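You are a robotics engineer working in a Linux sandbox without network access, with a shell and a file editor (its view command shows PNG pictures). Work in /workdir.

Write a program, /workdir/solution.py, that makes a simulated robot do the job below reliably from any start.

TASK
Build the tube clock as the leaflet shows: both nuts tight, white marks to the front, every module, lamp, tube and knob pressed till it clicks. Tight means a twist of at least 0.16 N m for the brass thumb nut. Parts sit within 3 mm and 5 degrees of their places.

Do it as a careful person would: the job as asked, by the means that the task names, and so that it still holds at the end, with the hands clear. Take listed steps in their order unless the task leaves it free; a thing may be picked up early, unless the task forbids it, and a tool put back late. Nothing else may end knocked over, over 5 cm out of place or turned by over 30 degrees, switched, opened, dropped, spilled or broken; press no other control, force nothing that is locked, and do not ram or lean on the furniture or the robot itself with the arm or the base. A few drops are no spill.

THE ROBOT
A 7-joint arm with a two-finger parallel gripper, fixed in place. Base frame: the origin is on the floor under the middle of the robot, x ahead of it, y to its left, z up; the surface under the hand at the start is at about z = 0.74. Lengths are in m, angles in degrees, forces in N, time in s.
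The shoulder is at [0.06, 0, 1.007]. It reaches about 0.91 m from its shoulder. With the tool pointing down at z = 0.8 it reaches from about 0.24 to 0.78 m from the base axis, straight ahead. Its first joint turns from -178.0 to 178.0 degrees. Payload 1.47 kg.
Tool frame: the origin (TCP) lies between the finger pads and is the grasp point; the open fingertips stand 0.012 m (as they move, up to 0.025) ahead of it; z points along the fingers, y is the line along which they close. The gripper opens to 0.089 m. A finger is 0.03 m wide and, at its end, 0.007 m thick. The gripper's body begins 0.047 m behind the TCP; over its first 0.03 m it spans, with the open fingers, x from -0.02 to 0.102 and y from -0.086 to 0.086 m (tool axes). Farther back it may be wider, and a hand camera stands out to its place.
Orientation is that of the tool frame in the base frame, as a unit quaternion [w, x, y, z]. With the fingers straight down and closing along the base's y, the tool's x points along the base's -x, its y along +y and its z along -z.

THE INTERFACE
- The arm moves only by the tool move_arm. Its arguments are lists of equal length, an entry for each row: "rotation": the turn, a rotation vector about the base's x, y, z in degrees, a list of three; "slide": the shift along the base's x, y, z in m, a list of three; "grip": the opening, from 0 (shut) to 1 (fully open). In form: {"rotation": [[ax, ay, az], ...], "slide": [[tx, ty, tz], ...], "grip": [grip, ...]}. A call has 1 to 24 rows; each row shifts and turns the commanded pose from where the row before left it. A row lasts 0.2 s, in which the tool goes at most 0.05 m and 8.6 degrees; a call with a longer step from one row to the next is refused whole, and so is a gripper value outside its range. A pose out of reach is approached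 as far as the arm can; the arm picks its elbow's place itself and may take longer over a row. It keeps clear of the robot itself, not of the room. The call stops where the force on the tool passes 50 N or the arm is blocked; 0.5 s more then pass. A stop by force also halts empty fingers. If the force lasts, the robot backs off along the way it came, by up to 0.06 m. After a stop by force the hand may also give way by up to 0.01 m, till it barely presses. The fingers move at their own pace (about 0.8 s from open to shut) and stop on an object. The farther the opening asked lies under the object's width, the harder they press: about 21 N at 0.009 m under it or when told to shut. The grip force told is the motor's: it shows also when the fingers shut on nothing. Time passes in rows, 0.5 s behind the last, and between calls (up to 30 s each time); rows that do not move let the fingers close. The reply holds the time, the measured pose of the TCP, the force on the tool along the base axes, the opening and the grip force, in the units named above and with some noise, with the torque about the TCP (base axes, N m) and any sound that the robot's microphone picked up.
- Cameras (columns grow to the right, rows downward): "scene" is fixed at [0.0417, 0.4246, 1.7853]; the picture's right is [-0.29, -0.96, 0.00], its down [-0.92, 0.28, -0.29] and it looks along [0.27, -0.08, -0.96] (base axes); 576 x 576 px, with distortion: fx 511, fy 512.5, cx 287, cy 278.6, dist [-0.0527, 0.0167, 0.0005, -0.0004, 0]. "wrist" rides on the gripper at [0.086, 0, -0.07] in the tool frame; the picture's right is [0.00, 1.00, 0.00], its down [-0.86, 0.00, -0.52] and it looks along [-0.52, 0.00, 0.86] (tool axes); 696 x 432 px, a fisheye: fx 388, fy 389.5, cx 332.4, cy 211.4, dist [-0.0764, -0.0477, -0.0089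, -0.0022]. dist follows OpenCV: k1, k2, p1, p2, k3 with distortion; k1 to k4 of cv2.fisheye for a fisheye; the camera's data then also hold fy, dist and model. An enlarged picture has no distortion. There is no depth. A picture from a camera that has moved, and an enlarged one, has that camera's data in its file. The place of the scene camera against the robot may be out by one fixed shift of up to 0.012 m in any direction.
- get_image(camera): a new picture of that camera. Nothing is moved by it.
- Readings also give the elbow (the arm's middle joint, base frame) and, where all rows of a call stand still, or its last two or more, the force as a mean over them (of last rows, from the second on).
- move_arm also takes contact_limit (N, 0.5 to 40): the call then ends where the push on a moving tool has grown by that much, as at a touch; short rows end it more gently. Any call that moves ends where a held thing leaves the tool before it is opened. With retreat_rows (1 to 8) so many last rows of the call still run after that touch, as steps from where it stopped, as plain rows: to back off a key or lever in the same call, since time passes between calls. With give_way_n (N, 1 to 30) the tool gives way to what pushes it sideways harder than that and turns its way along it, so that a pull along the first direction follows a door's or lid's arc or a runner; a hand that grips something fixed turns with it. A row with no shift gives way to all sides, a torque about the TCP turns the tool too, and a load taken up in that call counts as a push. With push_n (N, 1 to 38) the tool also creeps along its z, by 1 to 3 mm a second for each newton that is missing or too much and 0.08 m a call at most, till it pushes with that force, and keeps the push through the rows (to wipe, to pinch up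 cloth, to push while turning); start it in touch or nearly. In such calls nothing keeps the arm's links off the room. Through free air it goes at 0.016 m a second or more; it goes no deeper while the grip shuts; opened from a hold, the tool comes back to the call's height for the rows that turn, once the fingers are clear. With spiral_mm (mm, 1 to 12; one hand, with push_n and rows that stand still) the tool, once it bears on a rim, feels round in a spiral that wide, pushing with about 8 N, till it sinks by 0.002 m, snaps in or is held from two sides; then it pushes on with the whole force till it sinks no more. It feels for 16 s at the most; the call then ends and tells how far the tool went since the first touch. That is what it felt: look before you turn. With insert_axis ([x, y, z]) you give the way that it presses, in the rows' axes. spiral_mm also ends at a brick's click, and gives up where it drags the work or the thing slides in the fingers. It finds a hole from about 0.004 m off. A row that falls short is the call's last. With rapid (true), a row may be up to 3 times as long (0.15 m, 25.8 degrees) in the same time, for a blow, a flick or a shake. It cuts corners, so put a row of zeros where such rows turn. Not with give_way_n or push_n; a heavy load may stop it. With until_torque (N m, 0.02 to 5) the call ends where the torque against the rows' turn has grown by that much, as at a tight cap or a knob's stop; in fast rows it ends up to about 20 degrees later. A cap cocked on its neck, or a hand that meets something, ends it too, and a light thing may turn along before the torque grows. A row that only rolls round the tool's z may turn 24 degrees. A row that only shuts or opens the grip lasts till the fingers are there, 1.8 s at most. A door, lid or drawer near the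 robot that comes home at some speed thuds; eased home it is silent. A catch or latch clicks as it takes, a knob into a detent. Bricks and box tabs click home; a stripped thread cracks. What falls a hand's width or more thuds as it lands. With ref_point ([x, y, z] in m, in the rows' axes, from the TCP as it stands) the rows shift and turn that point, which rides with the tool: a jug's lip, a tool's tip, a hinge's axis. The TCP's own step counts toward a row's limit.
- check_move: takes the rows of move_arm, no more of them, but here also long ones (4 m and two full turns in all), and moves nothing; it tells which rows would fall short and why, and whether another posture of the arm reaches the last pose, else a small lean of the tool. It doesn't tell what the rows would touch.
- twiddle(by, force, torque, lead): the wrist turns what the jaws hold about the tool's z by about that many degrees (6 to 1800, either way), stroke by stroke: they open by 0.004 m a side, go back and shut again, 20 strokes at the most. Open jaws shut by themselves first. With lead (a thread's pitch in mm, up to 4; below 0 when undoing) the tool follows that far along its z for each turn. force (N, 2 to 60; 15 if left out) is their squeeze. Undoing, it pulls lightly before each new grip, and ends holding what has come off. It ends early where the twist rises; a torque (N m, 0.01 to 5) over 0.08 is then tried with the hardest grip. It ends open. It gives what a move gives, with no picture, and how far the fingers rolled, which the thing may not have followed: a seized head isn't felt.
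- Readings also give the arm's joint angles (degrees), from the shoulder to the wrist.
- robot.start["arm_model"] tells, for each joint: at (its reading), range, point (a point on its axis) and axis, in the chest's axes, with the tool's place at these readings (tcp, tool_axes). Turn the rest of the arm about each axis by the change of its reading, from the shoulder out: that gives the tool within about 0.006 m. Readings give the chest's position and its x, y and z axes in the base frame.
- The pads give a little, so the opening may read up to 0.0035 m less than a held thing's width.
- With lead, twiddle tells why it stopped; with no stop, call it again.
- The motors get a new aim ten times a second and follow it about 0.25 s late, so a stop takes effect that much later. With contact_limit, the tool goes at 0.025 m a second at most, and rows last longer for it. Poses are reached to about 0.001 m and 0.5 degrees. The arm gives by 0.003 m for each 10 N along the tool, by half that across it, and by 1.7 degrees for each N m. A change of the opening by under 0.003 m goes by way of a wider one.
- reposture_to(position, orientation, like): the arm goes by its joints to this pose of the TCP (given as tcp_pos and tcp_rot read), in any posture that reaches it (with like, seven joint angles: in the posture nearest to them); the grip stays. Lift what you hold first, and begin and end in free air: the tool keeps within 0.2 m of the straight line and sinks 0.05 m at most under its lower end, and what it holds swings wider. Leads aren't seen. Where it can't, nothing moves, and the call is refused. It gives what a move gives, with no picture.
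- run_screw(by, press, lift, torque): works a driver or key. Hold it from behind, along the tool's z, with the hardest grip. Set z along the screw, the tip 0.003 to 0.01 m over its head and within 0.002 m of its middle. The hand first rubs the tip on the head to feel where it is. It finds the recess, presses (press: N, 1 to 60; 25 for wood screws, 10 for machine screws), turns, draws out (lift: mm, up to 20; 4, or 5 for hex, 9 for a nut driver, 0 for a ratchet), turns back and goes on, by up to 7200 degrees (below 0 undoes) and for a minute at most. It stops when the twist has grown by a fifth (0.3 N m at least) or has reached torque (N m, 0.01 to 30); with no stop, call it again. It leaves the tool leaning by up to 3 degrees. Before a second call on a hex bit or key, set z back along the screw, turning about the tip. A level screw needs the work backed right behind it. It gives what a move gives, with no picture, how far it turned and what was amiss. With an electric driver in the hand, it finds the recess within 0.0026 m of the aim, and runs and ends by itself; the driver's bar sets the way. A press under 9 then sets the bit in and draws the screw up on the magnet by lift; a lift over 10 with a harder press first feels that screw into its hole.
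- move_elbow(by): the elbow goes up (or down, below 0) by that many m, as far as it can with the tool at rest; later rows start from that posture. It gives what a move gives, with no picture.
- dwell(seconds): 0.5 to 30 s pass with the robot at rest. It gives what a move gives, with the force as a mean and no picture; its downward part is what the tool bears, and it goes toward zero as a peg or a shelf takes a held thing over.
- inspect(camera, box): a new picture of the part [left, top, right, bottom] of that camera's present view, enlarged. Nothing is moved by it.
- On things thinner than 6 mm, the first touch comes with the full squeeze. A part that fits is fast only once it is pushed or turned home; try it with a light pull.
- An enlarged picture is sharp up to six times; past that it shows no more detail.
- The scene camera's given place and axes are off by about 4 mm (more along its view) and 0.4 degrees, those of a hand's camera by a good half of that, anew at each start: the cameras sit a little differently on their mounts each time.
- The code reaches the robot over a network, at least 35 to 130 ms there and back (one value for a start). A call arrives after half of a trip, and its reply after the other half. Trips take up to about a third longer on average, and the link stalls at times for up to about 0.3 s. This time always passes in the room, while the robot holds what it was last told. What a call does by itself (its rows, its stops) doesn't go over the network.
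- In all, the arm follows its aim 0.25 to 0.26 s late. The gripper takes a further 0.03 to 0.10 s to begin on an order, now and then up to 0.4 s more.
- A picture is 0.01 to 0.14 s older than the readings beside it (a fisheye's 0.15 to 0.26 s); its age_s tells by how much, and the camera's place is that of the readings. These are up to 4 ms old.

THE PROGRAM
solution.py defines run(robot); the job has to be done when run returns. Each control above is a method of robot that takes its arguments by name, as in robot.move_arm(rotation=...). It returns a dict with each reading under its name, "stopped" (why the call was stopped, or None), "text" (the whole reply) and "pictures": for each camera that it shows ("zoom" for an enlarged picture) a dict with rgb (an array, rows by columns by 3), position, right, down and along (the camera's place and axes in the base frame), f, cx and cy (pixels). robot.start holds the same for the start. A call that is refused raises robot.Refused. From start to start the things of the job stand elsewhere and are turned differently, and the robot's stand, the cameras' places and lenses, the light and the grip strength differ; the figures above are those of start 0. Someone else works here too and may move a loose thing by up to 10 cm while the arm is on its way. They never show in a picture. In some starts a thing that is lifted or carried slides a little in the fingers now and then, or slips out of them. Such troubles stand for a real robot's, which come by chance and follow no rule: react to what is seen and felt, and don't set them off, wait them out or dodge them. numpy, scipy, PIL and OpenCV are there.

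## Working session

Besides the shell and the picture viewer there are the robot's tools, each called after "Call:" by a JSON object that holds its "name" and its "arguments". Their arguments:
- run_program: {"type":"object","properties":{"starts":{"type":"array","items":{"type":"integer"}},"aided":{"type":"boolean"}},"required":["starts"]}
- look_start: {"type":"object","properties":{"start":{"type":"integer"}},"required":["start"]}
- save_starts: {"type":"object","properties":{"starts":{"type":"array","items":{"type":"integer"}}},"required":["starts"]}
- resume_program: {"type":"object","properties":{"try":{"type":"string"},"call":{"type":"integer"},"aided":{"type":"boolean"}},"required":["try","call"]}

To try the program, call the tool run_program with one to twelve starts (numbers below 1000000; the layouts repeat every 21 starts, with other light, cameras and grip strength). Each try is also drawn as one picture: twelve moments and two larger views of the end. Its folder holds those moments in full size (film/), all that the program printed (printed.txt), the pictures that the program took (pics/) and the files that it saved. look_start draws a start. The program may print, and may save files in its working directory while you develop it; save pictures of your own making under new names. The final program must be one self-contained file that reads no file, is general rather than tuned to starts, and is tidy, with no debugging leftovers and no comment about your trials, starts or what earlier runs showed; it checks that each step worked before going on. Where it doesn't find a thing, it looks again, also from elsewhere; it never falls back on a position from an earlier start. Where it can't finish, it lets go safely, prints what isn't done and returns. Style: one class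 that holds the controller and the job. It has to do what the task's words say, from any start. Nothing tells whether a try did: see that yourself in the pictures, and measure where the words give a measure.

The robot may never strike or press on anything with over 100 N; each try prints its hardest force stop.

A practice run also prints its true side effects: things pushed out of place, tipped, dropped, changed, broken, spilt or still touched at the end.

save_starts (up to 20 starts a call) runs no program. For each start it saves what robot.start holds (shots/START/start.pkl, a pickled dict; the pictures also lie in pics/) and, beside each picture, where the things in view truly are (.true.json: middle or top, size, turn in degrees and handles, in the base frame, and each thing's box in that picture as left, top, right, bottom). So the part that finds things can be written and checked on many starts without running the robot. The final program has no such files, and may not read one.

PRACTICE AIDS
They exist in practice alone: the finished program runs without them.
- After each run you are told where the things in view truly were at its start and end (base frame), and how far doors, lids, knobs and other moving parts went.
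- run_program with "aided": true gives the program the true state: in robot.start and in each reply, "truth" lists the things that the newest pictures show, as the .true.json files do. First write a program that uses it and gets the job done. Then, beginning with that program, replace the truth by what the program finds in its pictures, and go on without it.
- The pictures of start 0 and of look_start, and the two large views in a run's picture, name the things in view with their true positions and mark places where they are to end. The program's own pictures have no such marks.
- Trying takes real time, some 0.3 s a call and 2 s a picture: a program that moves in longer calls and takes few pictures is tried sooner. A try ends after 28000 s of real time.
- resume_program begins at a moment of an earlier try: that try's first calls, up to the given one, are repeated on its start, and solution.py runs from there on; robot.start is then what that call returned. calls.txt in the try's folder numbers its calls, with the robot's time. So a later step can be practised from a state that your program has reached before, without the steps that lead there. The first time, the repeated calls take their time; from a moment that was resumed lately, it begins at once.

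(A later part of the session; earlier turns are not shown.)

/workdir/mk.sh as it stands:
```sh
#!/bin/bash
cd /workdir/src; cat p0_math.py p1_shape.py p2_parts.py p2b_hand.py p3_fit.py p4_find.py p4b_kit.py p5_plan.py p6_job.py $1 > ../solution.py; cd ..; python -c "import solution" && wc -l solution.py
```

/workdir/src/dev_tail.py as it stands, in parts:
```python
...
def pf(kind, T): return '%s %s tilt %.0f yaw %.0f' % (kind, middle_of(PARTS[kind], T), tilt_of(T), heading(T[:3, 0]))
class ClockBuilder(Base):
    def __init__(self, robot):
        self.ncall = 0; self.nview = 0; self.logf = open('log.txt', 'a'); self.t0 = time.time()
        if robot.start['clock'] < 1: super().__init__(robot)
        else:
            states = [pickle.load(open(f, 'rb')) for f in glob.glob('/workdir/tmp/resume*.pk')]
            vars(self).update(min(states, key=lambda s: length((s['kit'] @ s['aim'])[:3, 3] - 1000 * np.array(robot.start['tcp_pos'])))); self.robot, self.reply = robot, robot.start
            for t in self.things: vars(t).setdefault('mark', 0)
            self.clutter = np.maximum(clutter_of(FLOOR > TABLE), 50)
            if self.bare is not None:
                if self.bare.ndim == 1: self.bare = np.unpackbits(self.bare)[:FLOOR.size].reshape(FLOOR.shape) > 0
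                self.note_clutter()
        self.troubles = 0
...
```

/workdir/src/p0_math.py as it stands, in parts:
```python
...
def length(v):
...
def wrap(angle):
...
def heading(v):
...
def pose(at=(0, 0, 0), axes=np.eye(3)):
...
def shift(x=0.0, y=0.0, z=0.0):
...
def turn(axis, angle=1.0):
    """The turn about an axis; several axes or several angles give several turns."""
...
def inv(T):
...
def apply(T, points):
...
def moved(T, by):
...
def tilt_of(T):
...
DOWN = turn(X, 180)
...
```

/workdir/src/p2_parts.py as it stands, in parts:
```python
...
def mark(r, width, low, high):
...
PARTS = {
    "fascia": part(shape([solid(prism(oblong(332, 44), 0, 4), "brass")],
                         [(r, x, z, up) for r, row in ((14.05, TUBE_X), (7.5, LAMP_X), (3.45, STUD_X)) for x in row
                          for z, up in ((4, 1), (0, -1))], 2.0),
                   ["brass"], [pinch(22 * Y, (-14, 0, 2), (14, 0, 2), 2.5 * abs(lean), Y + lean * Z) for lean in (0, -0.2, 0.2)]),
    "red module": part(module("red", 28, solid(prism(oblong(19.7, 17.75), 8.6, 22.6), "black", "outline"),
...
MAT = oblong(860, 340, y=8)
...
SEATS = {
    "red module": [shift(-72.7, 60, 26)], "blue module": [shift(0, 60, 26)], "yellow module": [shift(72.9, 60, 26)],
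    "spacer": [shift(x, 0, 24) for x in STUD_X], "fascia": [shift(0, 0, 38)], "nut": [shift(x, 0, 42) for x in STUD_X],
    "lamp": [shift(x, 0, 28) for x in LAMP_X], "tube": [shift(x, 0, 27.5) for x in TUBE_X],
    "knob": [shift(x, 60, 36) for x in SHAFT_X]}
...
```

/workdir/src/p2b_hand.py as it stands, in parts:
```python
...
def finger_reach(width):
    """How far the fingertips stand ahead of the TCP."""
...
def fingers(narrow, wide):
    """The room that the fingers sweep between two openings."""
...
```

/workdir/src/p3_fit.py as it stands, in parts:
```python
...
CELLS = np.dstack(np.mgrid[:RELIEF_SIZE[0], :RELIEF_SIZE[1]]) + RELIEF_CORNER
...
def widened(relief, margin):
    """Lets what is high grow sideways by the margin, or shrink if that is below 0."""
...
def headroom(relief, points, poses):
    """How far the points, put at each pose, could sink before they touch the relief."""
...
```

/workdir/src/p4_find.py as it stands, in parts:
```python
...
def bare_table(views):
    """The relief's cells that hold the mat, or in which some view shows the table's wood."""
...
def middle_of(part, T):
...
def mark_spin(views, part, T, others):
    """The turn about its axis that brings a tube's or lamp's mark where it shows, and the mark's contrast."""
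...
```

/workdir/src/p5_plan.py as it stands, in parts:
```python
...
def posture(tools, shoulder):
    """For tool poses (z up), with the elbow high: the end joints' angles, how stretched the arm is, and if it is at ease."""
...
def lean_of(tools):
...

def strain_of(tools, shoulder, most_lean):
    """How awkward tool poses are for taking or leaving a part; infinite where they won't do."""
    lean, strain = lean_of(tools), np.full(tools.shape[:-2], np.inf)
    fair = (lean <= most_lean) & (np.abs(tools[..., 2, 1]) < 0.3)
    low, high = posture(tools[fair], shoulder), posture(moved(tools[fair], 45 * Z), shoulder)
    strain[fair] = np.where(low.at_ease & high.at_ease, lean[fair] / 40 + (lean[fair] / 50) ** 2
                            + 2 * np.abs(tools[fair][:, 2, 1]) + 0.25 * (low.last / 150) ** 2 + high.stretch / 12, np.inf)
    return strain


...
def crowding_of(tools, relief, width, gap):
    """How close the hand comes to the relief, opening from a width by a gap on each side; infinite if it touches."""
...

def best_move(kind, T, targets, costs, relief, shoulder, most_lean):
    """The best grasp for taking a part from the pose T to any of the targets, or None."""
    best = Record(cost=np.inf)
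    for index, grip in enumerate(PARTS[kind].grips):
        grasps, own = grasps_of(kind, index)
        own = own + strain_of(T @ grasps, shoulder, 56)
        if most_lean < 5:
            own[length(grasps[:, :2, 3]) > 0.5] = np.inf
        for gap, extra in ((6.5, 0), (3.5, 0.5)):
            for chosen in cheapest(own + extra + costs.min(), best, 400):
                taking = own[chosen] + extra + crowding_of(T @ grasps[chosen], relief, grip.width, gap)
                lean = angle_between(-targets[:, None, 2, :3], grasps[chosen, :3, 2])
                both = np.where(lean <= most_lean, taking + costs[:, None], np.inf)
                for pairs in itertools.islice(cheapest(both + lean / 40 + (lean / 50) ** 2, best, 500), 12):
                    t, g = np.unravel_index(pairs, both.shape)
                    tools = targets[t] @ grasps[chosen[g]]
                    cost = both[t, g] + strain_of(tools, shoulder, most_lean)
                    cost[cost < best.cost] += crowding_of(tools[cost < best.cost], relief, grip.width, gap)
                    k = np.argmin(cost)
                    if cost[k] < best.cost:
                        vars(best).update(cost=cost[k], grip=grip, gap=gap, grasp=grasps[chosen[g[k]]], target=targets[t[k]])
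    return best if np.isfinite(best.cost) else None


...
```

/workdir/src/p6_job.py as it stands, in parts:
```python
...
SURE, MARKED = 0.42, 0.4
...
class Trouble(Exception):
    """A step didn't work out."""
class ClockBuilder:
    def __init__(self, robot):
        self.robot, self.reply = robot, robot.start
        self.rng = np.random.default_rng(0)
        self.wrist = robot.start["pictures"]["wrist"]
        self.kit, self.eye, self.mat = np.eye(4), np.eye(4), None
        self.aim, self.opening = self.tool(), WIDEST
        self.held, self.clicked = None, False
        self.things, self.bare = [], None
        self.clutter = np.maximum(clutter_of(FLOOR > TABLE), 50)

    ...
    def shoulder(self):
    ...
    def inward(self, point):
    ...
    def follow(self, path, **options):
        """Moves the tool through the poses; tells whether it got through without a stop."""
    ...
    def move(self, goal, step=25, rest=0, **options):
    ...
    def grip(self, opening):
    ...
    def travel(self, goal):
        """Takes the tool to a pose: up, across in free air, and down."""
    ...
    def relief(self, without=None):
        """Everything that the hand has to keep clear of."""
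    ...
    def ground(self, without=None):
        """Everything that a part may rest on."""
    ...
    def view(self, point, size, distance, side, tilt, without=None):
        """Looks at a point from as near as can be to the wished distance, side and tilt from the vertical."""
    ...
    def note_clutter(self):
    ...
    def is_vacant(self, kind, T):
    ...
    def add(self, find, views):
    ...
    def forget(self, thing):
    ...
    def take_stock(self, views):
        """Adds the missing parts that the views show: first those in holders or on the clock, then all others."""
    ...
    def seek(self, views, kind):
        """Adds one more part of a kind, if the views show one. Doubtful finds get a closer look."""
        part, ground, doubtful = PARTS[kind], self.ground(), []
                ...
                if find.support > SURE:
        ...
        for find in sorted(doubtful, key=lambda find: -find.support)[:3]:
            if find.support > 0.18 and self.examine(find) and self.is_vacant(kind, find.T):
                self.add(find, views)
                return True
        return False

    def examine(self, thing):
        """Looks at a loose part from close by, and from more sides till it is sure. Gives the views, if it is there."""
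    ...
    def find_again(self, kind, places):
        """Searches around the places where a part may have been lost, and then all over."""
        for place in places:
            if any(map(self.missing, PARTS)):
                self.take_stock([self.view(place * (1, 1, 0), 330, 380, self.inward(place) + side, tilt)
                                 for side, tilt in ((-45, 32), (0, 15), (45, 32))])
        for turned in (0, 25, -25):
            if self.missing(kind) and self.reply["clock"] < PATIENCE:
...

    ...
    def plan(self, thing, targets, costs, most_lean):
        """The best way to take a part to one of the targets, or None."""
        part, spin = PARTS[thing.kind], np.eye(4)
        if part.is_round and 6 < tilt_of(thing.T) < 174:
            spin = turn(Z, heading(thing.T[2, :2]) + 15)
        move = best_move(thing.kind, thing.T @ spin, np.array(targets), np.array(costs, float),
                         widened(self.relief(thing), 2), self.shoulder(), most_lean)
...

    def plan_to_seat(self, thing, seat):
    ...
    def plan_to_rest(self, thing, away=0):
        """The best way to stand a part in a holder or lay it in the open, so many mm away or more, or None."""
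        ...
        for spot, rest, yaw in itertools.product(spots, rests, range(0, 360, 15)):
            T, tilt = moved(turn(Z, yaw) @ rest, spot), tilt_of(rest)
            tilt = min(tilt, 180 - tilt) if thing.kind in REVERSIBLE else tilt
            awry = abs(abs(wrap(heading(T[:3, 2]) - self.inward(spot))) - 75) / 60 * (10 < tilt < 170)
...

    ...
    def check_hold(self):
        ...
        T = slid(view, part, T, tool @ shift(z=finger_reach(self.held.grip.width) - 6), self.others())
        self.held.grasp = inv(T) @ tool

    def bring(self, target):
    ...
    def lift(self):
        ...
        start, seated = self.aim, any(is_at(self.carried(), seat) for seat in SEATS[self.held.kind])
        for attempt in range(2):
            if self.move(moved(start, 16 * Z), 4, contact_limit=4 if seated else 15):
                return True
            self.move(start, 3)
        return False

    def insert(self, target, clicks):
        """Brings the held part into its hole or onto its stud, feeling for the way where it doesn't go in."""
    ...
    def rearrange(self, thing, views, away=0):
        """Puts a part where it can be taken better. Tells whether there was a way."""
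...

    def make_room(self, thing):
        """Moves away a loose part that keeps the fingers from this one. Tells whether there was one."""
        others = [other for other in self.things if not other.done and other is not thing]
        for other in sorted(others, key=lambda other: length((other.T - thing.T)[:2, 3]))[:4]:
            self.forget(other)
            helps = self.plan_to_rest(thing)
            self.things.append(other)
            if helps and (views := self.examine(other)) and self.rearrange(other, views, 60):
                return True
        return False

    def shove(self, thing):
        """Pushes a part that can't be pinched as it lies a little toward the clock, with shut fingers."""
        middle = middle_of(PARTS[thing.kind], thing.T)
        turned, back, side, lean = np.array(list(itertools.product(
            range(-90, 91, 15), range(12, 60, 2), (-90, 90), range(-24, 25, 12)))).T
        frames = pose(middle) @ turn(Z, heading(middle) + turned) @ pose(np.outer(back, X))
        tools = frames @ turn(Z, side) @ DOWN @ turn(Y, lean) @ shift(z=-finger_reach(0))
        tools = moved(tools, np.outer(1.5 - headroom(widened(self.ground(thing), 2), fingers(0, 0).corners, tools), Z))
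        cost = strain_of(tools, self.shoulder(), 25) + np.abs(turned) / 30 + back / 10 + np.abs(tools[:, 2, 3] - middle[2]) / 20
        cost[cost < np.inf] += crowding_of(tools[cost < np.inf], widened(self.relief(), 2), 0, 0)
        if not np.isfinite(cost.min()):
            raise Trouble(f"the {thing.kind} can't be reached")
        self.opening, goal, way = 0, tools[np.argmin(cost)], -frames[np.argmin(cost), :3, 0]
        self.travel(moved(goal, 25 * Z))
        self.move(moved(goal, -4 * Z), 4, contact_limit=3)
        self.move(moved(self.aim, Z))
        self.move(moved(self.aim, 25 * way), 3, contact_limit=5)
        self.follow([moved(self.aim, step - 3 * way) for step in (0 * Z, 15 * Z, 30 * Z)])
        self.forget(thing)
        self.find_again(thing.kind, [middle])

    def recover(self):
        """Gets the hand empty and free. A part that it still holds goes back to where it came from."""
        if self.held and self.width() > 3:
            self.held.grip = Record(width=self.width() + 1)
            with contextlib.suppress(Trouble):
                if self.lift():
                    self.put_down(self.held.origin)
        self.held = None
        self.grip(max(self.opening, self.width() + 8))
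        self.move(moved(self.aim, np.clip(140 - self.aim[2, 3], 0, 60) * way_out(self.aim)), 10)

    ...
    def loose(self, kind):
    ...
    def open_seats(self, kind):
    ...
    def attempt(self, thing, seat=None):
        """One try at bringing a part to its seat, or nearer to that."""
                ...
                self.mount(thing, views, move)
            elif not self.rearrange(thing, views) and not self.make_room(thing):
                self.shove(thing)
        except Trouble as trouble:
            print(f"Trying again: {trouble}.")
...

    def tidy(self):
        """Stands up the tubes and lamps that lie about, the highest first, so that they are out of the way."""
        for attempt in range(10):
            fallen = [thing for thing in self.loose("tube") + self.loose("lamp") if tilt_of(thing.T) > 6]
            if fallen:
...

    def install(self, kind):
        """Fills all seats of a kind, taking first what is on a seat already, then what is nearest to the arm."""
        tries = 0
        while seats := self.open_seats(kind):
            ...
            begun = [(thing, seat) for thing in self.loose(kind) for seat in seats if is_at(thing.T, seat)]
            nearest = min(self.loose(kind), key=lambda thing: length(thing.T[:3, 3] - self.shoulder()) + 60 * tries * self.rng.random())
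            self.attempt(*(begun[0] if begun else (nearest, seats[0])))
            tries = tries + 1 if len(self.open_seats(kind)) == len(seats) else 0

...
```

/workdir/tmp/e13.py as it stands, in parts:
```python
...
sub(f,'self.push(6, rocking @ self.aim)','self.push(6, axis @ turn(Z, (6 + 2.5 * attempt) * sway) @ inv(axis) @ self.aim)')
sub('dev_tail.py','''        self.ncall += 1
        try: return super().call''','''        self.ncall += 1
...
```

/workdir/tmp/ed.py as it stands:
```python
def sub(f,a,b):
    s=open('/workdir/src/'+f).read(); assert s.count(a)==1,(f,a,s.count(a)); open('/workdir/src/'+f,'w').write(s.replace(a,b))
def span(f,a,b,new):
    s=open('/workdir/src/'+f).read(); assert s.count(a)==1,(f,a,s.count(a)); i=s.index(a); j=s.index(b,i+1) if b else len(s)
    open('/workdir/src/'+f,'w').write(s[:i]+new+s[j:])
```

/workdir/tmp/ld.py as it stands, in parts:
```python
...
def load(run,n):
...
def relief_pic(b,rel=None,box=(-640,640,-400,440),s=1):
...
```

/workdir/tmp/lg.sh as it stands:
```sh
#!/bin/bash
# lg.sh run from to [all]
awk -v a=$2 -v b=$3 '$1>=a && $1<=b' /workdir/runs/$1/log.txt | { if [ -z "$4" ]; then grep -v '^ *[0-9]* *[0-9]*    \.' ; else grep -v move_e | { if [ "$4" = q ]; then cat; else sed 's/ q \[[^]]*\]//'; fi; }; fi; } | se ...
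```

View /workdir/tmp/a.png

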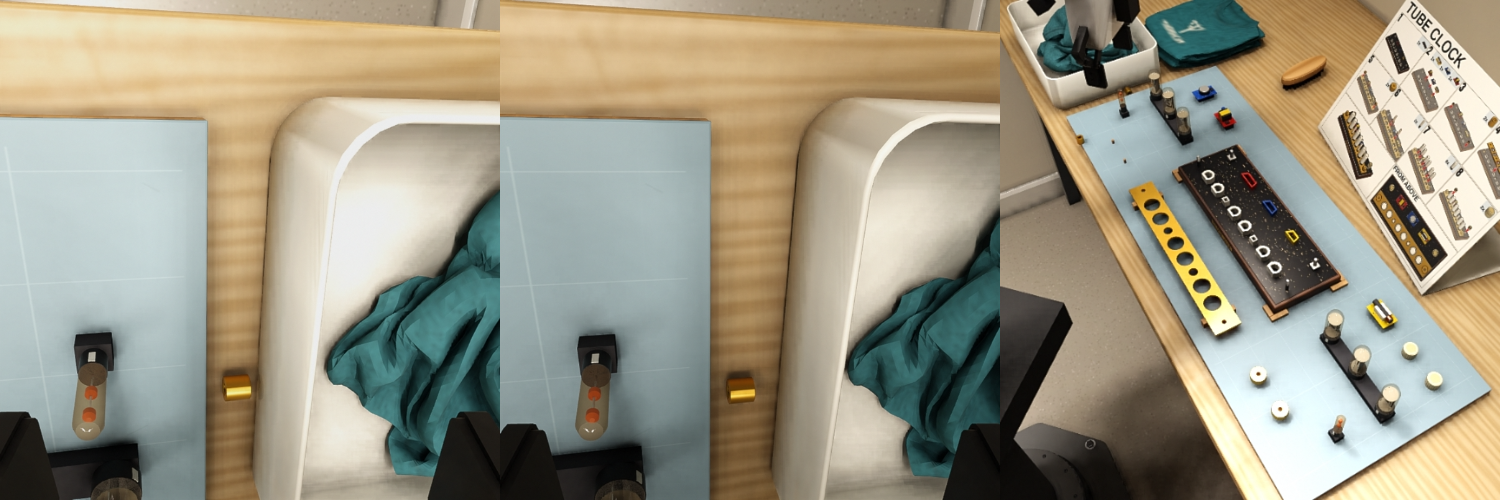

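```bash
cd /workdir; tmp/lg.sh 025_start28 300 345 all | head -80
```

```text
 300 685 . move_a 10 {'until_torque': 0.1} [152.2 0.1 69.3] lean 0 F [ 1.3 -2.1 1.6] Mz 0.02 w 24.0 part [152.2 0. 42.3]
 301 686 . move_a 1 [151.6 0.4 69. ] lean 0 F [ 0.2 -0.1 0.2] Mz -0.02 w 33.9 
 302 689 . move_a 11 [151. 0.4 70. ] lean 0 F [ 0.3 -0.1 0.4] Mz 0.01 w 33.9 
 303 690 . move_a 1 [151.9 0.2 69.9] lean 0 F [ 1.3 -0.4 -0.4] Mz 0.01 w 23.2 
 304 692 . move_a 1 [151.9 0.1 69.9] lean 0 F [-0.3 -0.1 -0.1] Mz 0.01 w 23.2 
 305 694 . move_a 10 {'until_torque': 0.1} [152. 0.1 69.5] lean 0 F [ 0.5 0.1 -0.1] Mz 0.00 w 23.2 part [152. 0.1 42.5]
 306 695 . move_a 1 [151.4 -0.1 70.5] lean 0 F [-0.4 1. 0. ] Mz -0.02 w 34.4 
 307 698 . move_a 11 [151.4 0.1 70.4] lean 0 F [ 0.5 -0.4 1. ] Mz -0.01 w 34.4 
 308 699 . move_a 1 [151.5 0.1 70.4] lean 0 F [0. 0.4 0.4] Mz -0.03 w 23.5 
 309 700 . move_a 1 [151.5 0.1 70.4] lean 0 F [ 0.4 -0.1 -0.5] Mz -0.04 w 23.5 
 310 703 . move_a 10 {'until_torque': 0.1} [152.2 0.1 69.7] lean 0 F [ 1.7 -0.9 1.5] Mz -0.01 w 22.9 part [152.2 0.1 42.7]
 311 704 . move_a 1 [151.2 0.2 69.7] lean 0 F [ 0.3 0.4 -0.2] Mz 0.01 w 34.2 
 312 707 . move_a 11 [151.9 0.6 70.8] lean 0 F [ 0. 0.6 -1.2] Mz 0.04 w 34.2 
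 313 708 . move_a 1 [152.1 0.1 70.5] lean 0 F [ 0.5 -0.4 0.1] Mz 0.01 w 23.9 
 314 709 . move_a 1 [152.1 0.1 70.5] lean 0 F [ 0.7 -0.1 0.5] Mz -0.04 w 23.9 
 315 710 . move_a 10 {'until_torque': 0.1} [152.3 -0. 70. ] lean 0 F [ 0.6 -0.3 0. ] Mz -0.10 w 23.0 stopped in row 4: the torque grew by the amount asked; the c part [152.4 -0.1 43. ]
 316 711 . move_a 1 [152.2 0.1 70.1] lean 0 F [0.1 0.2 0. ] Mz 0.01 w 34.6 
 317 712 . move_a 4 [152.3 -0.9 70.6] lean 0 F [ 0.3 -0.7 0.1] Mz -0.03 w 34.6 
 318 714 . move_a 1 [151.6 -0. 70.2] lean 0 F [-0.2 0.1 0.7] Mz 0.00 w 23.5 
 319 714 . move_a 1 [151.6 0.2 70.2] lean 0 F [0.2 0.9 0. ] Mz -0.04 w 23.5 
 320 718 . move_a 24 {'until_torque': 0.26} [151.4 0.2 70. ] lean 0 F [-1.5 0.2 -0.3] Mz -0.06 w 23.3 stopped in row 7: the torque grew by the amount asked; the c part [151.4 0.2 43. ]
 321 719 . move_a 1 [151.4 0.4 70.1] lean 0 F [0.2 0.8 0.2] Mz 0.01 w 37.1 
 322 721 . move_a 5 [150.4 -0.5 97.9] lean 0 F [-0.4 0.8 -0.7] Mz 0.03 w 37.1 
 323 721 look [152. 0. 50.] 54 TRUE brass thumb nu [152. -0.6 50.4] tilt 0 yaw 18
 323 721 SITS True
 323 721 ATTEMPT lamp [-48. 0. 28.] real 1292
 323 721 EXAMINE lamp [374.5 -57.9 35.1] tilt 0 yaw -1
 324 727 . move_a 24 [288.2 -83.8 137.3] lean 15 F [-0.4 0.8 -0.1] Mz 0.00 w 89.2 
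 325 731 . move_a 17 [ 374.8 -138.4 162.4] lean 24 F [-0.4 -0.6 0.2] Mz -0.01 w 89.2 
 326 731 look [374.5 -57.9 35.1] 92 TRUE colon lamp [374.6 -58.3 35.4] tilt 0 yaw -0
 326 731 SEEN lamp [374.2 -57.5 35. ] tilt 0 yaw 0 sup 0.86 mark 1.52 views 1
 326 731 PLAN 5.0s cost 0.11 w 12 gap 6.5 tip [ 0. 0. 29.3] lean 0 -> 0 cam 90 -> 90 to lamp [-48. 0. 59.1] tilt 0 yaw 0
 327 743 . move_a 24 [374.7 -66.1 120.4] lean 3 F [-0.1 -0.2 0.7] Mz 0.00 w 25.0 
 328 745 . move_a 6 [374.8 -57.3 102.8] lean 0 F [ 0.6 0.6 -0.6] Mz 0.02 w 25.0 
 329 745 look [374.2 -57.5 35. ] 92 TRUE colon lamp [374.6 -58.3 35.4] tilt 0 yaw -0
 330 746 . move_a 1 [375.6 -56.6 93.1] lean 0 F [ 0.3 -0.1 0.1] Mz 0.02 w 25.0 
 331 748 . move_a 7 {cl4} [374.8 -56.1 57.5] lean 0 F [-0.4 -0.4 -0.1] Mz -0.02 w 25.0 
 332 749 . move_a 1 [374.8 -56.1 57.6] lean 0 F [-0.4 -0.2 -0.7] Mz 0.02 w 12.3 
 333 751 . move_a 1 [374.8 -56.1 57.6] lean 0 F [-0.3 -0.7 -0.1] Mz -0.03 w 12.3 
 333 751 PICKED lamp [374.4 -57.5 35.1] tilt 0 yaw -2
 334 752 . move_a 5 {cl15} [375. -56.3 73.2] lean 0 F [-0.1 -0.8 -1.3] Mz -0.02 w 12.3 part [374.9 -57.6 19.6]
 335 756 . move_a 16 [-47.3 1.8 105.1] lean 0 F [ 0. 0.1 -0.4] Mz 0.03 w 12.3 part [-47.2 0.5 51.5]
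 336 756 look [-47.2 0.5 82.5] 102 TRUE colon lamp [-47.4 -0.2 81.4] tilt 0 yaw 13
 336 756 HOLD lamp [-47.2 0.5 82.5] tilt 0 yaw 0 by [-0. 0.1 -1. ] [ 0. -1.1 0. ] grip 21.8
 337 758 . move_a 1 [-47.8 0.8 102.5] lean 1 F [-1.3 -0.6 0.7] Mz -0.02 w 12.3 part [-47.9 0.6 47.9]
 338 760 . move_a 6 {cl3} [-47.9 0.6 88.3] lean 1 F [-0.8 2.8 -1.5] Mz -0.07 w 12.3 stopped in row 6: the force on the tool changed by as much a part [-47.9 0.5 33.7]
 339 762 . move_a 8 {'push_n': 5} [-47.8 0.8 85.6] lean 1 F [0.2 1.2 2.5] Mz -0.01 w 12.3 part [-47.9 0.8 31. ]
 340 764 . move_a 8 {'push_n': 5} [-47.9 0.5 82.9] lean 1 F [-0.4 0.6 5.1] Mz 0.03 w 12.3 {'heard': 'snap'} part [-47.9 0.4 28.3]
 341 765 . move_a 1 [-47.9 0.5 82.8] lean 1 F [0.4 0.1 0.2] Mz -0.02 w 25.1 
 342 767 . move_a 7 [-47.9 -0.2 122.4] lean 1 F [-0.2 -0.2 0.6] Mz 0.01 w 24.7 
 342 767 ATTEMPT lamp [48. 0. 28.] real 1351
 342 767 EXAMINE lamp [-375.4 -56.6 35. ] tilt 0 yaw 2
 343 773 . move_a 24 [-334.7 -122.3 154.9] lean 21 F [ 0.7 0.8 -0.8] Mz 0.01 w 88.2 
 344 775 . move_a 6 [-373. -135.5 158.5] lean 24 F [ 0.2 0.2 -0.2] Mz 0.02 w 88.2 
 345 775 look [-375.4 -56.6 35. ] 92 TRUE colon lamp [-375.6 -56.1 35.4] tilt 0 yaw -0
 345 775 SEEN lamp [-375.6 -56.6 35. ] tilt 0 yaw 0 sup 0.86 mark 1.69 views 1
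 345 775 PLAN 0.7s cost 0.11 w 12 gap 6.5 tip [ 0. 0. 29.3] lean 0 -> 0 cam 120 -> 120 to lamp [48. 0. 59.1] tilt 0 yaw 0
```

```bash
cd /workdir/tmp; cat > y1.py <<'E'
from ld import *
b=load('025_start29',68)
for t in b.things: print(pf(t.kind,t.T))
t=[t for t in b.loose('tube') if tilt_of(t.T)>6][0]
part=PARTS['tube']
rests = part.rests[np.unique(np.round(tilt_of(part.rests) / 4), return_index=True)[1]]
print([(round(tilt_of(r),1), round(heading(r[2,:2]),1)) for r in rests], heading(t.T[2,:2]))
print(b.plan_to_rest(t))
cv2.imwrite('a.png',relief_pic(b,box=(-560,560,-250,300),s=1.2))
E
python y1.py; ../tmp/lg.sh 025_start29 48 92 | head -40
```

```text
fascia [   0.  -109.9   16. ] tilt 0 yaw -0
red module [-255.2  108.5   16.3] tilt 0 yaw -0
blue module [-345.3  108.2   13.8] tilt 0 yaw 90
yellow module [254.4 107.9  15.6] tilt 0 yaw 0
tube [-380.2   18.3   41. ] tilt 0 yaw -4
tube [-315.1   18.4   41. ] tilt 0 yaw 35
tube [-250.    18.4   41. ] tilt 0 yaw 0
tube [249.8  18.   41. ] tilt 0 yaw 20
lamp [-375.3  -56.4   34.3] tilt 0 yaw 1
lamp [374.8 -57.   35. ] tilt 0 yaw -1
tube [289.8  80.4  12.8] tilt 90 yaw 177
nut [ 249.7 -107.     8. ] tilt 0 yaw 3
nut [ 309.7 -107.     8. ] tilt 0 yaw -79
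knob [381.9 112.1   8.7] tilt 0 yaw 80
knob [321.8 114.7   8.7] tilt 0 yaw -36
spacer [-437.5  -77.9   -5.4] tilt 3 yaw -120
spacer [-211.  -169.8   -5. ] tilt 0 yaw -78
tube [380.  18.  41.] tilt 0 yaw 176
[(np.float64(0.0), np.float64(90.0)), (np.float64(90.4), np.float64(113.8)), (np.float64(180.0), np.float64(90.0))] 6.3046474561287456
None
 48 93 look [-385. 131. 0.] 300
 50 96 look [-385. -75. 0.] 300
 50 96 ADD fascia [ 0. -109.9 16. ] tilt 0 yaw -0 sup 0.78 mark 0.00
 50 96 ADD red module [-255.2 108.5 16.3] tilt 0 yaw -0 sup 0.64 mark 0.00
 50 96 ADD blue module [-345.3 108.2 13.8] tilt 0 yaw 90 sup 0.72 mark 0.00
 50 96 ADD yellow module [254.4 107.9 15.6] tilt 0 yaw 0 sup 0.66 mark 0.00
 50 96 ADD tube [-380.2 18.3 41. ] tilt 0 yaw -4 sup 0.66 mark 0.01
 50 96 ADD tube [-315.1 18.4 41. ] tilt 0 yaw 35 sup 0.65 mark 1.26
 50 96 ADD tube [-250. 18.4 41. ] tilt 0 yaw 0 sup 0.68 mark 1.05
 50 96 ADD tube [249.8 18. 41. ] tilt 0 yaw 20 sup 0.69 mark 0.94
 50 96 ADD lamp [-375.3 -56.4 34.3] tilt 0 yaw 1 sup 0.77 mark 0.54
 50 96 ADD lamp [374.8 -57. 35. ] tilt 0 yaw -1 sup 0.81 mark 0.86
 50 96 ADD tube [333.6 66.9 13.1] tilt 91 yaw -163 sup 0.62 mark 0.20
 50 96 ADD tube [289.8 80.4 12.8] tilt 90 yaw 177 sup 0.56 mark 0.24
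 50 96 ADD nut [ 249.7 -107. 8. ] tilt 0 yaw 3 sup 0.73 mark 0.00
 50 96 ADD nut [ 309.7 -107. 8. ] tilt 0 yaw -79 sup 0.75 mark 0.00
 50 96 ADD knob [381.9 112.1 8.7] tilt 0 yaw 80 sup 0.55 mark 0.00
 50 96 ADD knob [321.8 114.7 8.7] tilt 0 yaw -36 sup 0.55 mark 0.00
 50 96 ADD spacer [-437.5 -77.9 -5.4] tilt 3 yaw -120 sup 0.70 mark 0.00
 50 96 ADD spacer [-211. -169.8 -5. ] tilt 0 yaw -78 sup 0.80 mark 0.00
 50 96 ATTEMPT tube None real 290
 50 96 EXAMINE tube [333.6 66.9 13.1] tilt 91 yaw -163
 52 130 look [333.6 66.9 13.1] 135 TRUE digit tube [333.1 67.8 13.2] tilt 91 yaw -166
 55 141 look [333.6 66.9 12.9] 135 TRUE digit tube [333.1 67.8 13.2] tilt 91 yaw -166
 55 141 SEEN tube [333.6 67.4 13. ] tilt 90 yaw -164 sup 0.56 mark 0.09 views 2
 55 141 PLAN 5.3s cost 5.71 w 25 gap 3.5 tip [ 3.8 -1.8 27.3] lean 23 -> 68 cam 105 -> 150 to tube [380. 18. 41.] tilt 0 yaw 176
 57 154 look [333.6 67.4 13. ] 105 TRUE digit tube [333.1 67.8 13.2] tilt 91 yaw -166
 61 160 PICKED tube [333.6 67.3 13. ] tilt 90 yaw -165
 64 167 look [379.6 17.2 59.5] 115 TRUE digit tube [379.7 16.9 60.2] tilt 1 yaw -71
 64 167 HOLD tube [379.6 17.2 59.5] tilt 0 yaw 176 by [-0.1 0.1 0.2] [ 0. -0.5 0. ] grip 25.2
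 68 173 ATTEMPT tube None real 372
 68 173 EXAMINE tube [289.8 80.4 12.8] tilt 90 yaw 177
 72 184 look [289.8 80.4 12.8] 135 TRUE digit tube [290. 81.2 13.2] tilt 90 yaw 180
 75 195 look [289.6 80.6 12.8] 135 TRUE digit tube [290. 81.2 13.2] tilt 90 yaw 180
 75 195 SEEN tube [289.7 80.5 12.8] tilt 90 yaw -27 sup 0.68 mark 0.29 views 2
 75 195 PLAN 0.9s none
 75 195 PLAN 0.9s cost 5.83 w 25 gap 6.5 tip [ 4.3 0.1 26.7] lean 23 -> 68 cam 91 -> 120 to tube [250. 18. 41.] tilt 0 yaw 119
 75 195 EXAMINE tube [249.8 18. 41. ] tilt 0 yaw 20
 78 211 look [249.8 18. 41. ] 105 TRUE digit tube [249.6 18.3 41.2] tilt 0 yaw 20
 78 211 SEEN tube [249.4 18.5 41. ] tilt 0 yaw 20 sup 0.78 mark 1.53 views 1
```

```bash
cd /workdir/runs; for r in 02[135]*; do grep -E "PLAN.*to lamp|PICKED lamp|HOLD lamp|TRUE colon" $r/log.txt | awk -v r=$r '/PLAN/{c=$0; sub(/.*lean/,"lean",c); sub(/ to lamp.*/,"",c)} /TRUE/{p=y; y=$NF} /HOLD/{print r, $1, c, "yaw before", p, "after", y}' | while read a n rest; do w=$(awk -v n=$n '$1==n-1 && /move_a/' $a/log.txt | sed 's/.* w \([0-9.]*\) .*/\1/'); echo $a $n $rest w $w; done; done | head -40
```

```text
021_start0 320 lean 0 -> 0 cam 89 -> 90 yaw before 0 after -1 w 12.1
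021_start0 338 lean 0 -> 0 cam 120 -> 120 yaw before 0 after 0 w 11.7
021_start1 324 lean 0 -> 0 cam 90 -> 90 yaw before 0 after 0 w 12.2
021_start1 340 lean 0 -> 0 cam 120 -> 120 yaw before 0 after -1 w 11.9
021_start3 335 lean 0 -> 0 cam 74 -> 75 yaw before 0 after 0 w 11.9
021_start3 354 lean 0 -> 0 cam 105 -> 105 yaw before 0 after -1 w 12.1
021_start4 306 lean 0 -> 0 cam 89 -> 90 yaw before -0 after 2 w 11.9
021_start4 323 lean 8 -> 8 cam 120 -> 120 yaw before -0 after 1 w 11.9
023_start2 333 lean 0 -> 0 cam 90 -> 90 yaw before 0 after 0 w 12.0
023_start2 352 lean 0 -> 0 cam 120 -> 120 yaw before 0 after 1 w 11.7
023_start6 486 lean 0 -> 0 cam 90 -> 90 yaw before -0 after 1 w 12.1
023_start6 505 lean 0 -> 0 cam 120 -> 120 yaw before -0 after 1 w 11.8
025_start26 311 lean 0 -> 0 cam 74 -> 75 yaw before -0 after 1 w 11.7
025_start26 329 lean 0 -> 0 cam 105 -> 105 yaw before -0 after -0 w 12.1
025_start28 336 lean 0 -> 0 cam 90 -> 90 yaw before -0 after 13 w 12.3
025_start28 356 lean 0 -> 0 cam 120 -> 120 yaw before -0 after -2 w 12.1
025_start30 334 lean 0 -> 0 cam 75 -> 75 yaw before -0 after 2 w 12.0
025_start30 356 lean 0 -> 0 cam 105 -> 105 yaw before -0 after 1 w 11.7
```

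```bash
cd /workdir/tmp; cat > y2.py <<'E'
from ed import *
# lamp mark toward the camera
sub('p5_plan.py','''def best_move(kind, T, targets, costs, relief, shoulder, most_lean):
    """The best grasp for taking a part from the pose T to any of the targets, or None."""
''','''def best_move(kind, T, targets, costs, relief, shoulder, most_lean):
    """The best grasp for taking a part from the pose T to any of the targets, or None."""
''')
sub('p5_plan.py','''            own[length(grasps[:, :2, 3]) > 0.5] = np.inf
''','''            own[length(grasps[:, :2, 3]) > 0.5] = np.inf
        if kind == "lamp" and len(targets) == 1:  # Its socket has no key, so the camera has to see its mark.
            own += np.clip(np.abs(wrap(heading(grasps[:, :3, 0]) + 90)) - 30, 0, 45) ** 2 / 400
''')
sub('p5_plan.py','''def strain_of(''','''def roll_of(part, T):
    """The turn about its axis that makes the flats of a lying round part stand upright."""
    return turn(Z, (heading(T[2, :2]) + 15) * (part.is_round and 6 < tilt_of(T) < 174))


def strain_of(''')
sub('p6_job.py','''        part, spin = PARTS[thing.kind], np.eye(4)
        if part.is_round and 6 < tilt_of(thing.T) < 174:
            spin = turn(Z, heading(thing.T[2, :2]) + 15)
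''','''        spin = roll_of(PARTS[thing.kind], thing.T)
''')
sub('p6_job.py','''            T, tilt = moved(turn(Z, yaw) @ rest, spot), tilt_of(rest)
''','''            T, tilt = moved(turn(Z, yaw) @ rest @ roll_of(part, rest), spot), tilt_of(rest)
''')
sub('p6_job.py','''        self.held.grasp = inv(T) @ tool
''','''        if self.held.kind == "lamp" and self.held.mark > MARKED:
            spin, contrast = mark_spin([view], part, T, self.others())
            T = T @ turn(Z, spin * (contrast > MARKED and abs(wrap(spin)) < 35))
        self.held.grasp = inv(T) @ tool
''')
span('p6_job.py','    def make_room(self, thing):','    def recover(self):','''    def make_room(self, thing):
        """Moves away a loose part that keeps the fingers from this one. Tells whether there was one."""
        others = [other for other in self.things if not other.done and other is not thing]
        for other in sorted(others, key=lambda other: length((other.T - thing.T)[:2, 3]))[:4]:
            self.forget(other)
            helps = self.plan_to_rest(thing)
            self.things.append(other)
            if helps and (views := self.examine(other)) and self.rearrange(other, views, 140):
                return True
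        return False

    def make_gap(self, thing):
        """Once only, eases aside a large low thing, like a basket, that keeps the fingers from a part. Tells if it did."""
        middle, clutter = middle_of(PARTS[thing.kind], thing.T), self.clutter
        self.clutter = widened(clutter, -20)
        helps, self.clutter = self.plan_to_rest(thing), clutter
        edge = CELLS[clutter > 0][np.argmin(length(CELLS[clutter > 0] - middle[:2]))] if helps else None
        if not helps or self.gap_made or abs(edge[0]) < MAT[:, 0].max():
            return False
        top = apply(thing.T, PARTS[thing.kind].corners)[:, 2].max() + 8
        self.shove(np.r_[edge, top], [heading(middle[:2] - edge)], np.maximum(self.ground(), top))
        self.gap_made = True
        self.bare |= bare_table([self.view(middle, 240, 300, side, 20) for side in self.inward(middle) + np.array([-30, 30])])
        self.note_clutter()
        return True

    def dislodge(self, thing):
        """Pushes a part that can't be pinched as it lies toward the clock."""
        middle = middle_of(PARTS[thing.kind], thing.T)
        self.shove(middle, heading(middle) + np.arange(-90, 91, 15), self.ground(thing))
        self.forget(thing)
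        self.find_again(thing.kind, [middle])

    def shove(self, point, sides, ground):
        """With shut fingers just over the ground, pushes what is at a point a little way. The middle side is the best."""
        side, back, roll, lean = np.array(list(itertools.product(
            sides, range(12, 60, 2), (-90, 90, 0, 180), range(-24, 25, 12)))).T
        frames = pose(point) @ turn(Z, side) @ pose(np.outer(back, X))
        tools = frames @ turn(Z, roll) @ DOWN @ turn(Y, lean) @ shift(z=-finger_reach(0))
        tools = moved(tools, np.outer(1.5 - headroom(widened(ground, 2), fingers(0, 0).corners, tools), Z))
        cost = (strain_of(tools, self.shoulder(), 25) + np.abs(side - np.mean(sides)) / 30 + back / 10
                + np.abs(tools[:, 2, 3] - point[2]) / 20 + (roll % 180 == 0))
        cost[cost < np.inf] += crowding_of(tools[cost < np.inf], widened(self.relief(), 2), 0, 0)
        if not np.isfinite(cost.min()):
            raise Trouble("there is no room for the fingers")
        self.opening, goal, way = 0, tools[np.argmin(cost)], -frames[np.argmin(cost), :3, 0]
        self.travel(moved(goal, 25 * Z))
        self.move(moved(goal, -4 * Z), 4, contact_limit=3)
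        self.move(moved(self.aim, Z))
        self.move(moved(self.aim, 25 * way), 3, contact_limit=6)
        self.follow([moved(self.aim, step - 3 * way) for step in (0 * Z, 15 * Z, 30 * Z)])

''')
sub('p6_job.py','''            elif not self.rearrange(thing, views) and not self.make_room(thing):
                self.shove(thing)
''','''            elif not (self.rearrange(thing, views) or self.make_gap(thing) or self.make_room(thing)):
                self.dislodge(thing)
''')
sub('p6_job.py','''        self.things, self.bare = [], None
''','''        self.things, self.bare, self.gap_made = [], None, False
''')
span('p6_job.py','        for attempt in range(10):\n            fallen','    def install(','''        for attempt in range(2):
            fallen = [thing for thing in self.loose("tube") + self.loose("lamp") if tilt_of(thing.T) > 6]
            for thing in sorted(fallen, key=lambda thing: -middle_of(PARTS[thing.kind], thing.T)[2]):
                if any(thing is other for other in self.things) and self.plan_to_rest(thing):
                    self.attempt(thing)

''')
sub('p6_job.py','''        """Fills all seats of a kind, taking first what is on a seat already, then what is nearest to the arm."""
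''','''        """Fills all seats of a kind, taking first what is on a seat already, then what stands upright near the arm."""
''')
sub('p6_job.py','''            nearest = min(self.loose(kind), key=lambda thing: length(thing.T[:3, 3] - self.shoulder()) + 60 * tries * self.rng.random())
''','''            nearest = min(self.loose(kind), key=lambda thing: length(thing.T[:3, 3] - self.shoulder())
                          + 400 * (tilt_of(thing.T) > 6) + 100 * tries * self.rng.random())
''')
sub('p6_job.py','''            if find.support > 0.18 and self.examine(find) and self.is_vacant(kind, find.T):
                self.add(find, views)
                return True
''','''            with contextlib.suppress(Trouble):
                if find.support > 0.18 and self.examine(find) and self.is_vacant(kind, find.T):
                    self.add(find, views)
                    return True
''')
sub('p6_job.py','''            if any(map(self.missing, PARTS)):
                self.take_stock([self.view(place * (1, 1, 0), 330, 380, self.inward(place) + side, tilt)
                                 for side, tilt in ((-45, 32), (0, 15), (45, 32))])
''','''            with contextlib.suppress(Trouble):
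                if any(map(self.missing, PARTS)):
                    self.take_stock([self.view(place * (1, 1, 0), 330, 380, self.inward(place) + side, tilt)
                                     for side, tilt in ((-45, 32), (0, 15), (45, 32))])
''')
sub('dev_tail.py',"            for t in self.things: vars(t).setdefault('mark', 0)\n","            vars(self).setdefault('gap_made', False)\n")
E
python y2.py; cd ..; ./mk.sh dev_tail.py; cd tmp; cat > y3.py <<'E'
from ld import *
def show(b,t,m):
    if not m: print('none'); return
    G=t.T@m.grasp; H=m.target@m.grasp
    print('cost %.2f w %.0f gap %.1f' % (m.cost, m.grip.width, m.gap), 'tip', apply(m.grasp, finger_reach(m.grip.width) * Z), 'lean %.0f -> %.0f cam %.0f -> %.0f' % (lean_of(G), lean_of(H), heading(G[:3, 0]), heading(H[:3, 0])), 'last', posture(G,b.shoulder()).last.round(), posture(H,b.shoulder()).last.round(), 'to', pf(t.kind, m.target))
if __name__=='__main__':
  b=load('025_start29',68)
  t=[t for t in b.loose('tube') if tilt_of(t.T)>6][0]
  show(b,t,b.plan_to_rest(t))
  for run in ['021_start0','021_start4','023_start2','025_start28','025_start26','023_start6']:
    ns=sorted(int(p.split('_')[-1][:-3]) for p in glob.glob(f'/workdir/runs/{run}/state_*.pk'))
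    for n in ns:
        b=load(run,n)
        if not b.open_seats('nut') and b.open_seats('lamp'): break
    print(run,n,b.shoulder())
    for t in b.loose('lamp'):
        for s in SEATS['lamp']: show(b,t,b.plan_to_seat(t,s))
E
python y3.py; python - <<'E'
import pickle
d=pickle.load(open('/workdir/shots/0/start.pkl','rb')); print([j['range'] for j in d['arm_model']['joints']] if 'joints' in d['arm_model'] else d['arm_model'])
E
```

```text
1831 solution.py
cost 8.91 w 25 gap 6.5 tip [-3.5 -0.4 32. ] lean 0 -> 0 cam 91 -> 24 last -22.0 100.0 to tube [-208.4  -83.8   12.8] tilt 90 yaw 110
021_start0 308 [ 112.9 -484.8  254. ]
cost 0.41 w 12 gap 6.5 tip [ 0.   0.  29.3] lean 0 -> 0 cam -119 -> -120 last -102.0 -132.0 to lamp [-48.    0.   59.1] tilt 0 yaw 0
cost 0.44 w 12 gap 6.5 tip [ 0.   0.  29.3] lean 0 -> 0 cam -119 -> -120 last -102.0 -142.0 to lamp [48.   0.  59.1] tilt 0 yaw 0
cost 1.04 w 12 gap 6.5 tip [ 0.   1.2 29.1] lean 8 -> 8 cam -91 -> -90 last 142.0 -157.0 to lamp [-48.    0.   59.1] tilt 0 yaw 0
cost 0.53 w 12 gap 6.5 tip [ 0.   0.  29.3] lean 0 -> 0 cam -61 -> -60 last 119.0 158.0 to lamp [48.   0.  59.1] tilt 0 yaw 0
021_start4 294 [ 162.1 -534.8  255.2]
cost 1.09 w 12 gap 6.5 tip [ 0.   0.1 21. ] lean 8 -> 8 cam -89 -> -90 last -127.0 -154.0 to lamp [-48.    0.   59.1] tilt 0 yaw 0
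cost 1.41 w 12 gap 6.5 tip [ 0.6  2.4 29.3] lean 15 -> 15 cam -104 -> -105 last -105.0 -138.0 to lamp [48.   0.  59.1] tilt 0 yaw 0
cost 0.65 w 12 gap 6.5 tip [ 0.   0.  29.3] lean 0 -> 0 cam -91 -> -90 last 157.0 -159.0 to lamp [-48.    0.   59.1] tilt 0 yaw 0
cost 0.97 w 12 gap 6.5 tip [-0.6  1.1 29.1] lean 8 -> 8 cam -61 -> -60 last 116.0 158.0 to lamp [48.   0.  59.1] tilt 0 yaw 0
023_start2 320 [ 162.5 -434.6  255.3]
cost 0.38 w 12 gap 6.5 tip [ 0.   0.  29.3] lean 0 -> 0 cam -119 -> -120 last -95.0 -124.0 to lamp [-48.    0.   59.1] tilt 0 yaw 0
cost 0.41 w 12 gap 6.5 tip [ 0.   0.  29.3] lean 0 -> 0 cam -119 -> -120 last -95.0 -135.0 to lamp [48.   0.  59.1] tilt 0 yaw 0
cost 0.61 w 12 gap 6.5 tip [ 0.   0.  29.3] lean 0 -> 0 cam -89 -> -90 last 150.0 -154.0 to lamp [-48.    0.   59.1] tilt 0 yaw 0
cost 1.03 w 12 gap 6.5 tip [ 0.   0.  29.3] lean 0 -> 0 cam -44 -> -45 last 105.0 150.0 to lamp [48.   0.  59.1] tilt 0 yaw 0
025_start28 323 [ 111.3 -535.1  255.4]
cost 0.42 w 12 gap 6.5 tip [ 0.   0.  29.3] lean 0 -> 0 cam -118 -> -120 last -106.0 -133.0 to lamp [-48.    0.   59.1] tilt 0 yaw 0
cost 0.45 w 12 gap 6.5 tip [ 0.   0.  29.3] lean 0 -> 0 cam -118 -> -120 last -106.0 -143.0 to lamp [48.   0.  59.1] tilt 0 yaw 0
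cost 1.04 w 12 gap 6.5 tip [ 0.   0.  29.3] lean 0 -> 0 cam -46 -> -45 last 107.0 152.0 to lamp [-48.    0.   59.1] tilt 0 yaw 0
cost 0.54 w 12 gap 6.5 tip [ 0.   0.  29.3] lean 0 -> 0 cam -61 -> -60 last 122.0 157.0 to lamp [48.   0.  59.1] tilt 0 yaw 0
025_start26 298 [  62.1 -534.5  254.7]
cost 0.44 w 12 gap 6.5 tip [ 0.   0.  29.3] lean 0 -> 0 cam -119 -> -120 last -108.0 -138.0 to lamp [-48.    0.   59.1] tilt 0 yaw 0
cost 0.48 w 12 gap 6.5 tip [ 0.   0.  29.3] lean 0 -> 0 cam -119 -> -120 last -108.0 -148.0 to lamp [48.   0.  59.1] tilt 0 yaw 0
cost 0.95 w 12 gap 6.5 tip [-0.6  1.1 29.1] lean 7 -> 8 cam -61 -> -60 last 108.0 158.0 to lamp [-48.    0.   59.1] tilt 0 yaw 0
cost 0.51 w 12 gap 6.5 tip [ 0.   0.  29.3] lean 0 -> 0 cam -61 -> -60 last 118.0 152.0 to lamp [48.   0.  59.1] tilt 0 yaw 0
023_start6 473 [ 112.3 -434.4  254.9]
cost 0.39 w 12 gap 6.5 tip [ 0.   0.  29.3] lean 0 -> 0 cam -119 -> -120 last -98.0 -130.0 to lamp [-48.    0.   59.1] tilt 0 yaw 0
cost 0.43 w 12 gap 6.5 tip [ 0.   0.  29.3] lean 0 -> 0 cam -119 -> -120 last -98.0 -142.0 to lamp [48.   0.  59.1] tilt 0 yaw 0
cost 0.64 w 12 gap 6.5 tip [ 0.   0.  29.3] lean 1 -> 0 cam -92 -> -90 last 147.0 -160.0 to lamp [-48.    0.   59.1] tilt 0 yaw 0
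cost 0.56 w 12 gap 6.5 tip [ 0.   0.  29.3] lean 1 -> 0 cam -62 -> -60 last 117.0 158.0 to lamp [48.   0.  59.1] tilt 0 yaw 0
{'at': [77.54, 0.9, 0.16, 100.85, -0.01, 78.24, -102.31], 'range': [[-175.0, 175.0], [-116.0, 118.0], [-175.0, 175.0], [-3.0, 181.0], [-175.0, 175.0], [-95.0, 178.0], [-175.0, 175.0]], 'point': [[0.06, 0.0, 0.0], [0.06, 0.0, 0.0], [0.061, 0.0045, 0.293], [0.0722, 0.0558, 0.2921], [0.147, 0.3988, 0.2982], [0.147, 0.3988, 0.2982], [0.1632, 0.4731, 0.2012]], 'axis': [[0.0, 0.0, 1.0], [-0.9765, 0.2157, 0.0], [0.0034, 0.0154, 0.9999], [-0.977, 0.2131, 0.0], [0.2086, 0.9565, -0.2038], [-0.977, 0.213, -0.0001], [0.0001, 0.0, -1.0]], 'slides': [False, False, False, False, False, False, False], 'tcp': [0.1632, 0.4731, 0.0514], 'tool_axes': [[-1.0, -0.0001, -0.0001], [-0.0002, 1.0, 0.0], [0.0001, 0.0, -1.0]]}
```

```bash
cd /workdir/tmp; cat > y2.py <<'E'
from ed import *
sub('p6_job.py','''            self.attempt(*(begun[0] if begun else (nearest, seats[0])))
''','''            self.attempt(*(begun[0] if begun else (nearest, min(seats, key=lambda seat: length((seat - nearest.T)[:2, 3])))))
''')
E
python y2.py; cd ..; ./mk.sh dev_tail.py; cd tmp; cat > y4.py <<'E'
from y3 import *
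for run,n in (('025_start31',121),('025_start29',339)):
    b=load(run,n); b.gap_made=False
    t=min(b.loose('spacer'),key=lambda t:t.T[0,3]); print(pf(t.kind,t.T))
    def travel(g): print('travel', apply(g,finger_reach(0)*Z),'lean',lean_of(g),'cam',heading(g[:3,0]), 'toolz', g[:3,2]); b.aim=g
    def move(g,*a,**k): print('move',apply(g,finger_reach(0)*Z)); b.aim=g
    def follow(p,**k): raise Trouble('end')
    b.travel,b.move,b.follow=travel,move,follow
    try: print(b.make_gap(t))
    except Trouble as e: print(e)
    c=b.clutter
    for e in (0,-8,-12,-16,-20):
        b.clutter=widened(c,e) if e else c
        show(b,t,b.plan_to_seat(t,SEATS['spacer'][0])); show(b,t,b.plan_to_rest(t))
E
python y4.py
```

```text
1831 solution.py
spacer [-447.6  -20.1   -5.2] tilt 90 yaw -90
travel [-438.   -20.3   38.9] lean 12.000000000539105 cam 178.97405721769843 toolz [-0.2  0.  -1. ]
move [-438.   -20.3    9.9]
move [-438.   -20.3   10.9]
move [-463.   -19.9   10.9]
end
none
none
none
none
none
cost 11.93 w 14 gap 6.5 tip [1.7 0.6 3.8] lean 15 -> 15 cam 180 -> -0 last -57.0 101.0 to spacer [208.  -88.    6.8] tilt 90 yaw 90
none
cost 10.53 w 14 gap 6.5 tip [2.1 0.7 3.2] lean 7 -> 8 cam 180 -> 60 last -49.0 76.0 to spacer [-198.  -131.     6.8] tilt 90 yaw 150
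none
cost 10.45 w 14 gap 6.5 tip [2.1 0.7 3.2] lean 7 -> 8 cam 180 -> -150 last -49.0 -90.0 to spacer [-288.  -132.     6.8] tilt 90 yaw -60
spacer [-437.5  -77.9   -5.4] tilt 3 yaw -120
travel [-438.1  -77.9   39.2] lean 12.000000000539135 cam -173.42051263974997 toolz [-0.2 -0.  -1. ]
move [-438.1  -77.9   10.2]
move [-438.1  -77.9   11.2]
move [-463.   -80.8   11.2]
end
none
none
none
cost 6.33 w 14 gap 6.5 tip [  5.7 -10.   14.6] lean 32 -> 30 cam 178 -> -150 last -90.0 -129.0 to spacer [-210. -101.    7.] tilt 0 yaw -90
none
cost 3.69 w 14 gap 6.5 tip [  6.2 -10.7   5.1] lean 10 -> 7 cam 179 -> 180 last -48.0 -66.0 to spacer [-210. -101.    7.] tilt 0 yaw -120
none
cost 3.61 w 14 gap 6.5 tip [  6.2 -10.7   5.1] lean 10 -> 7 cam 179 -> 120 last -48.0 7.0 to spacer [-210. -101.    7.] tilt 0 yaw 180
none
cost 3.62 w 14 gap 6.5 tip [  6.  -10.4   7. ] lean 3 -> 0 cam 180 -> 105 last -42.0 20.0 to spacer [-210. -101.    7.] tilt 0 yaw 165
```

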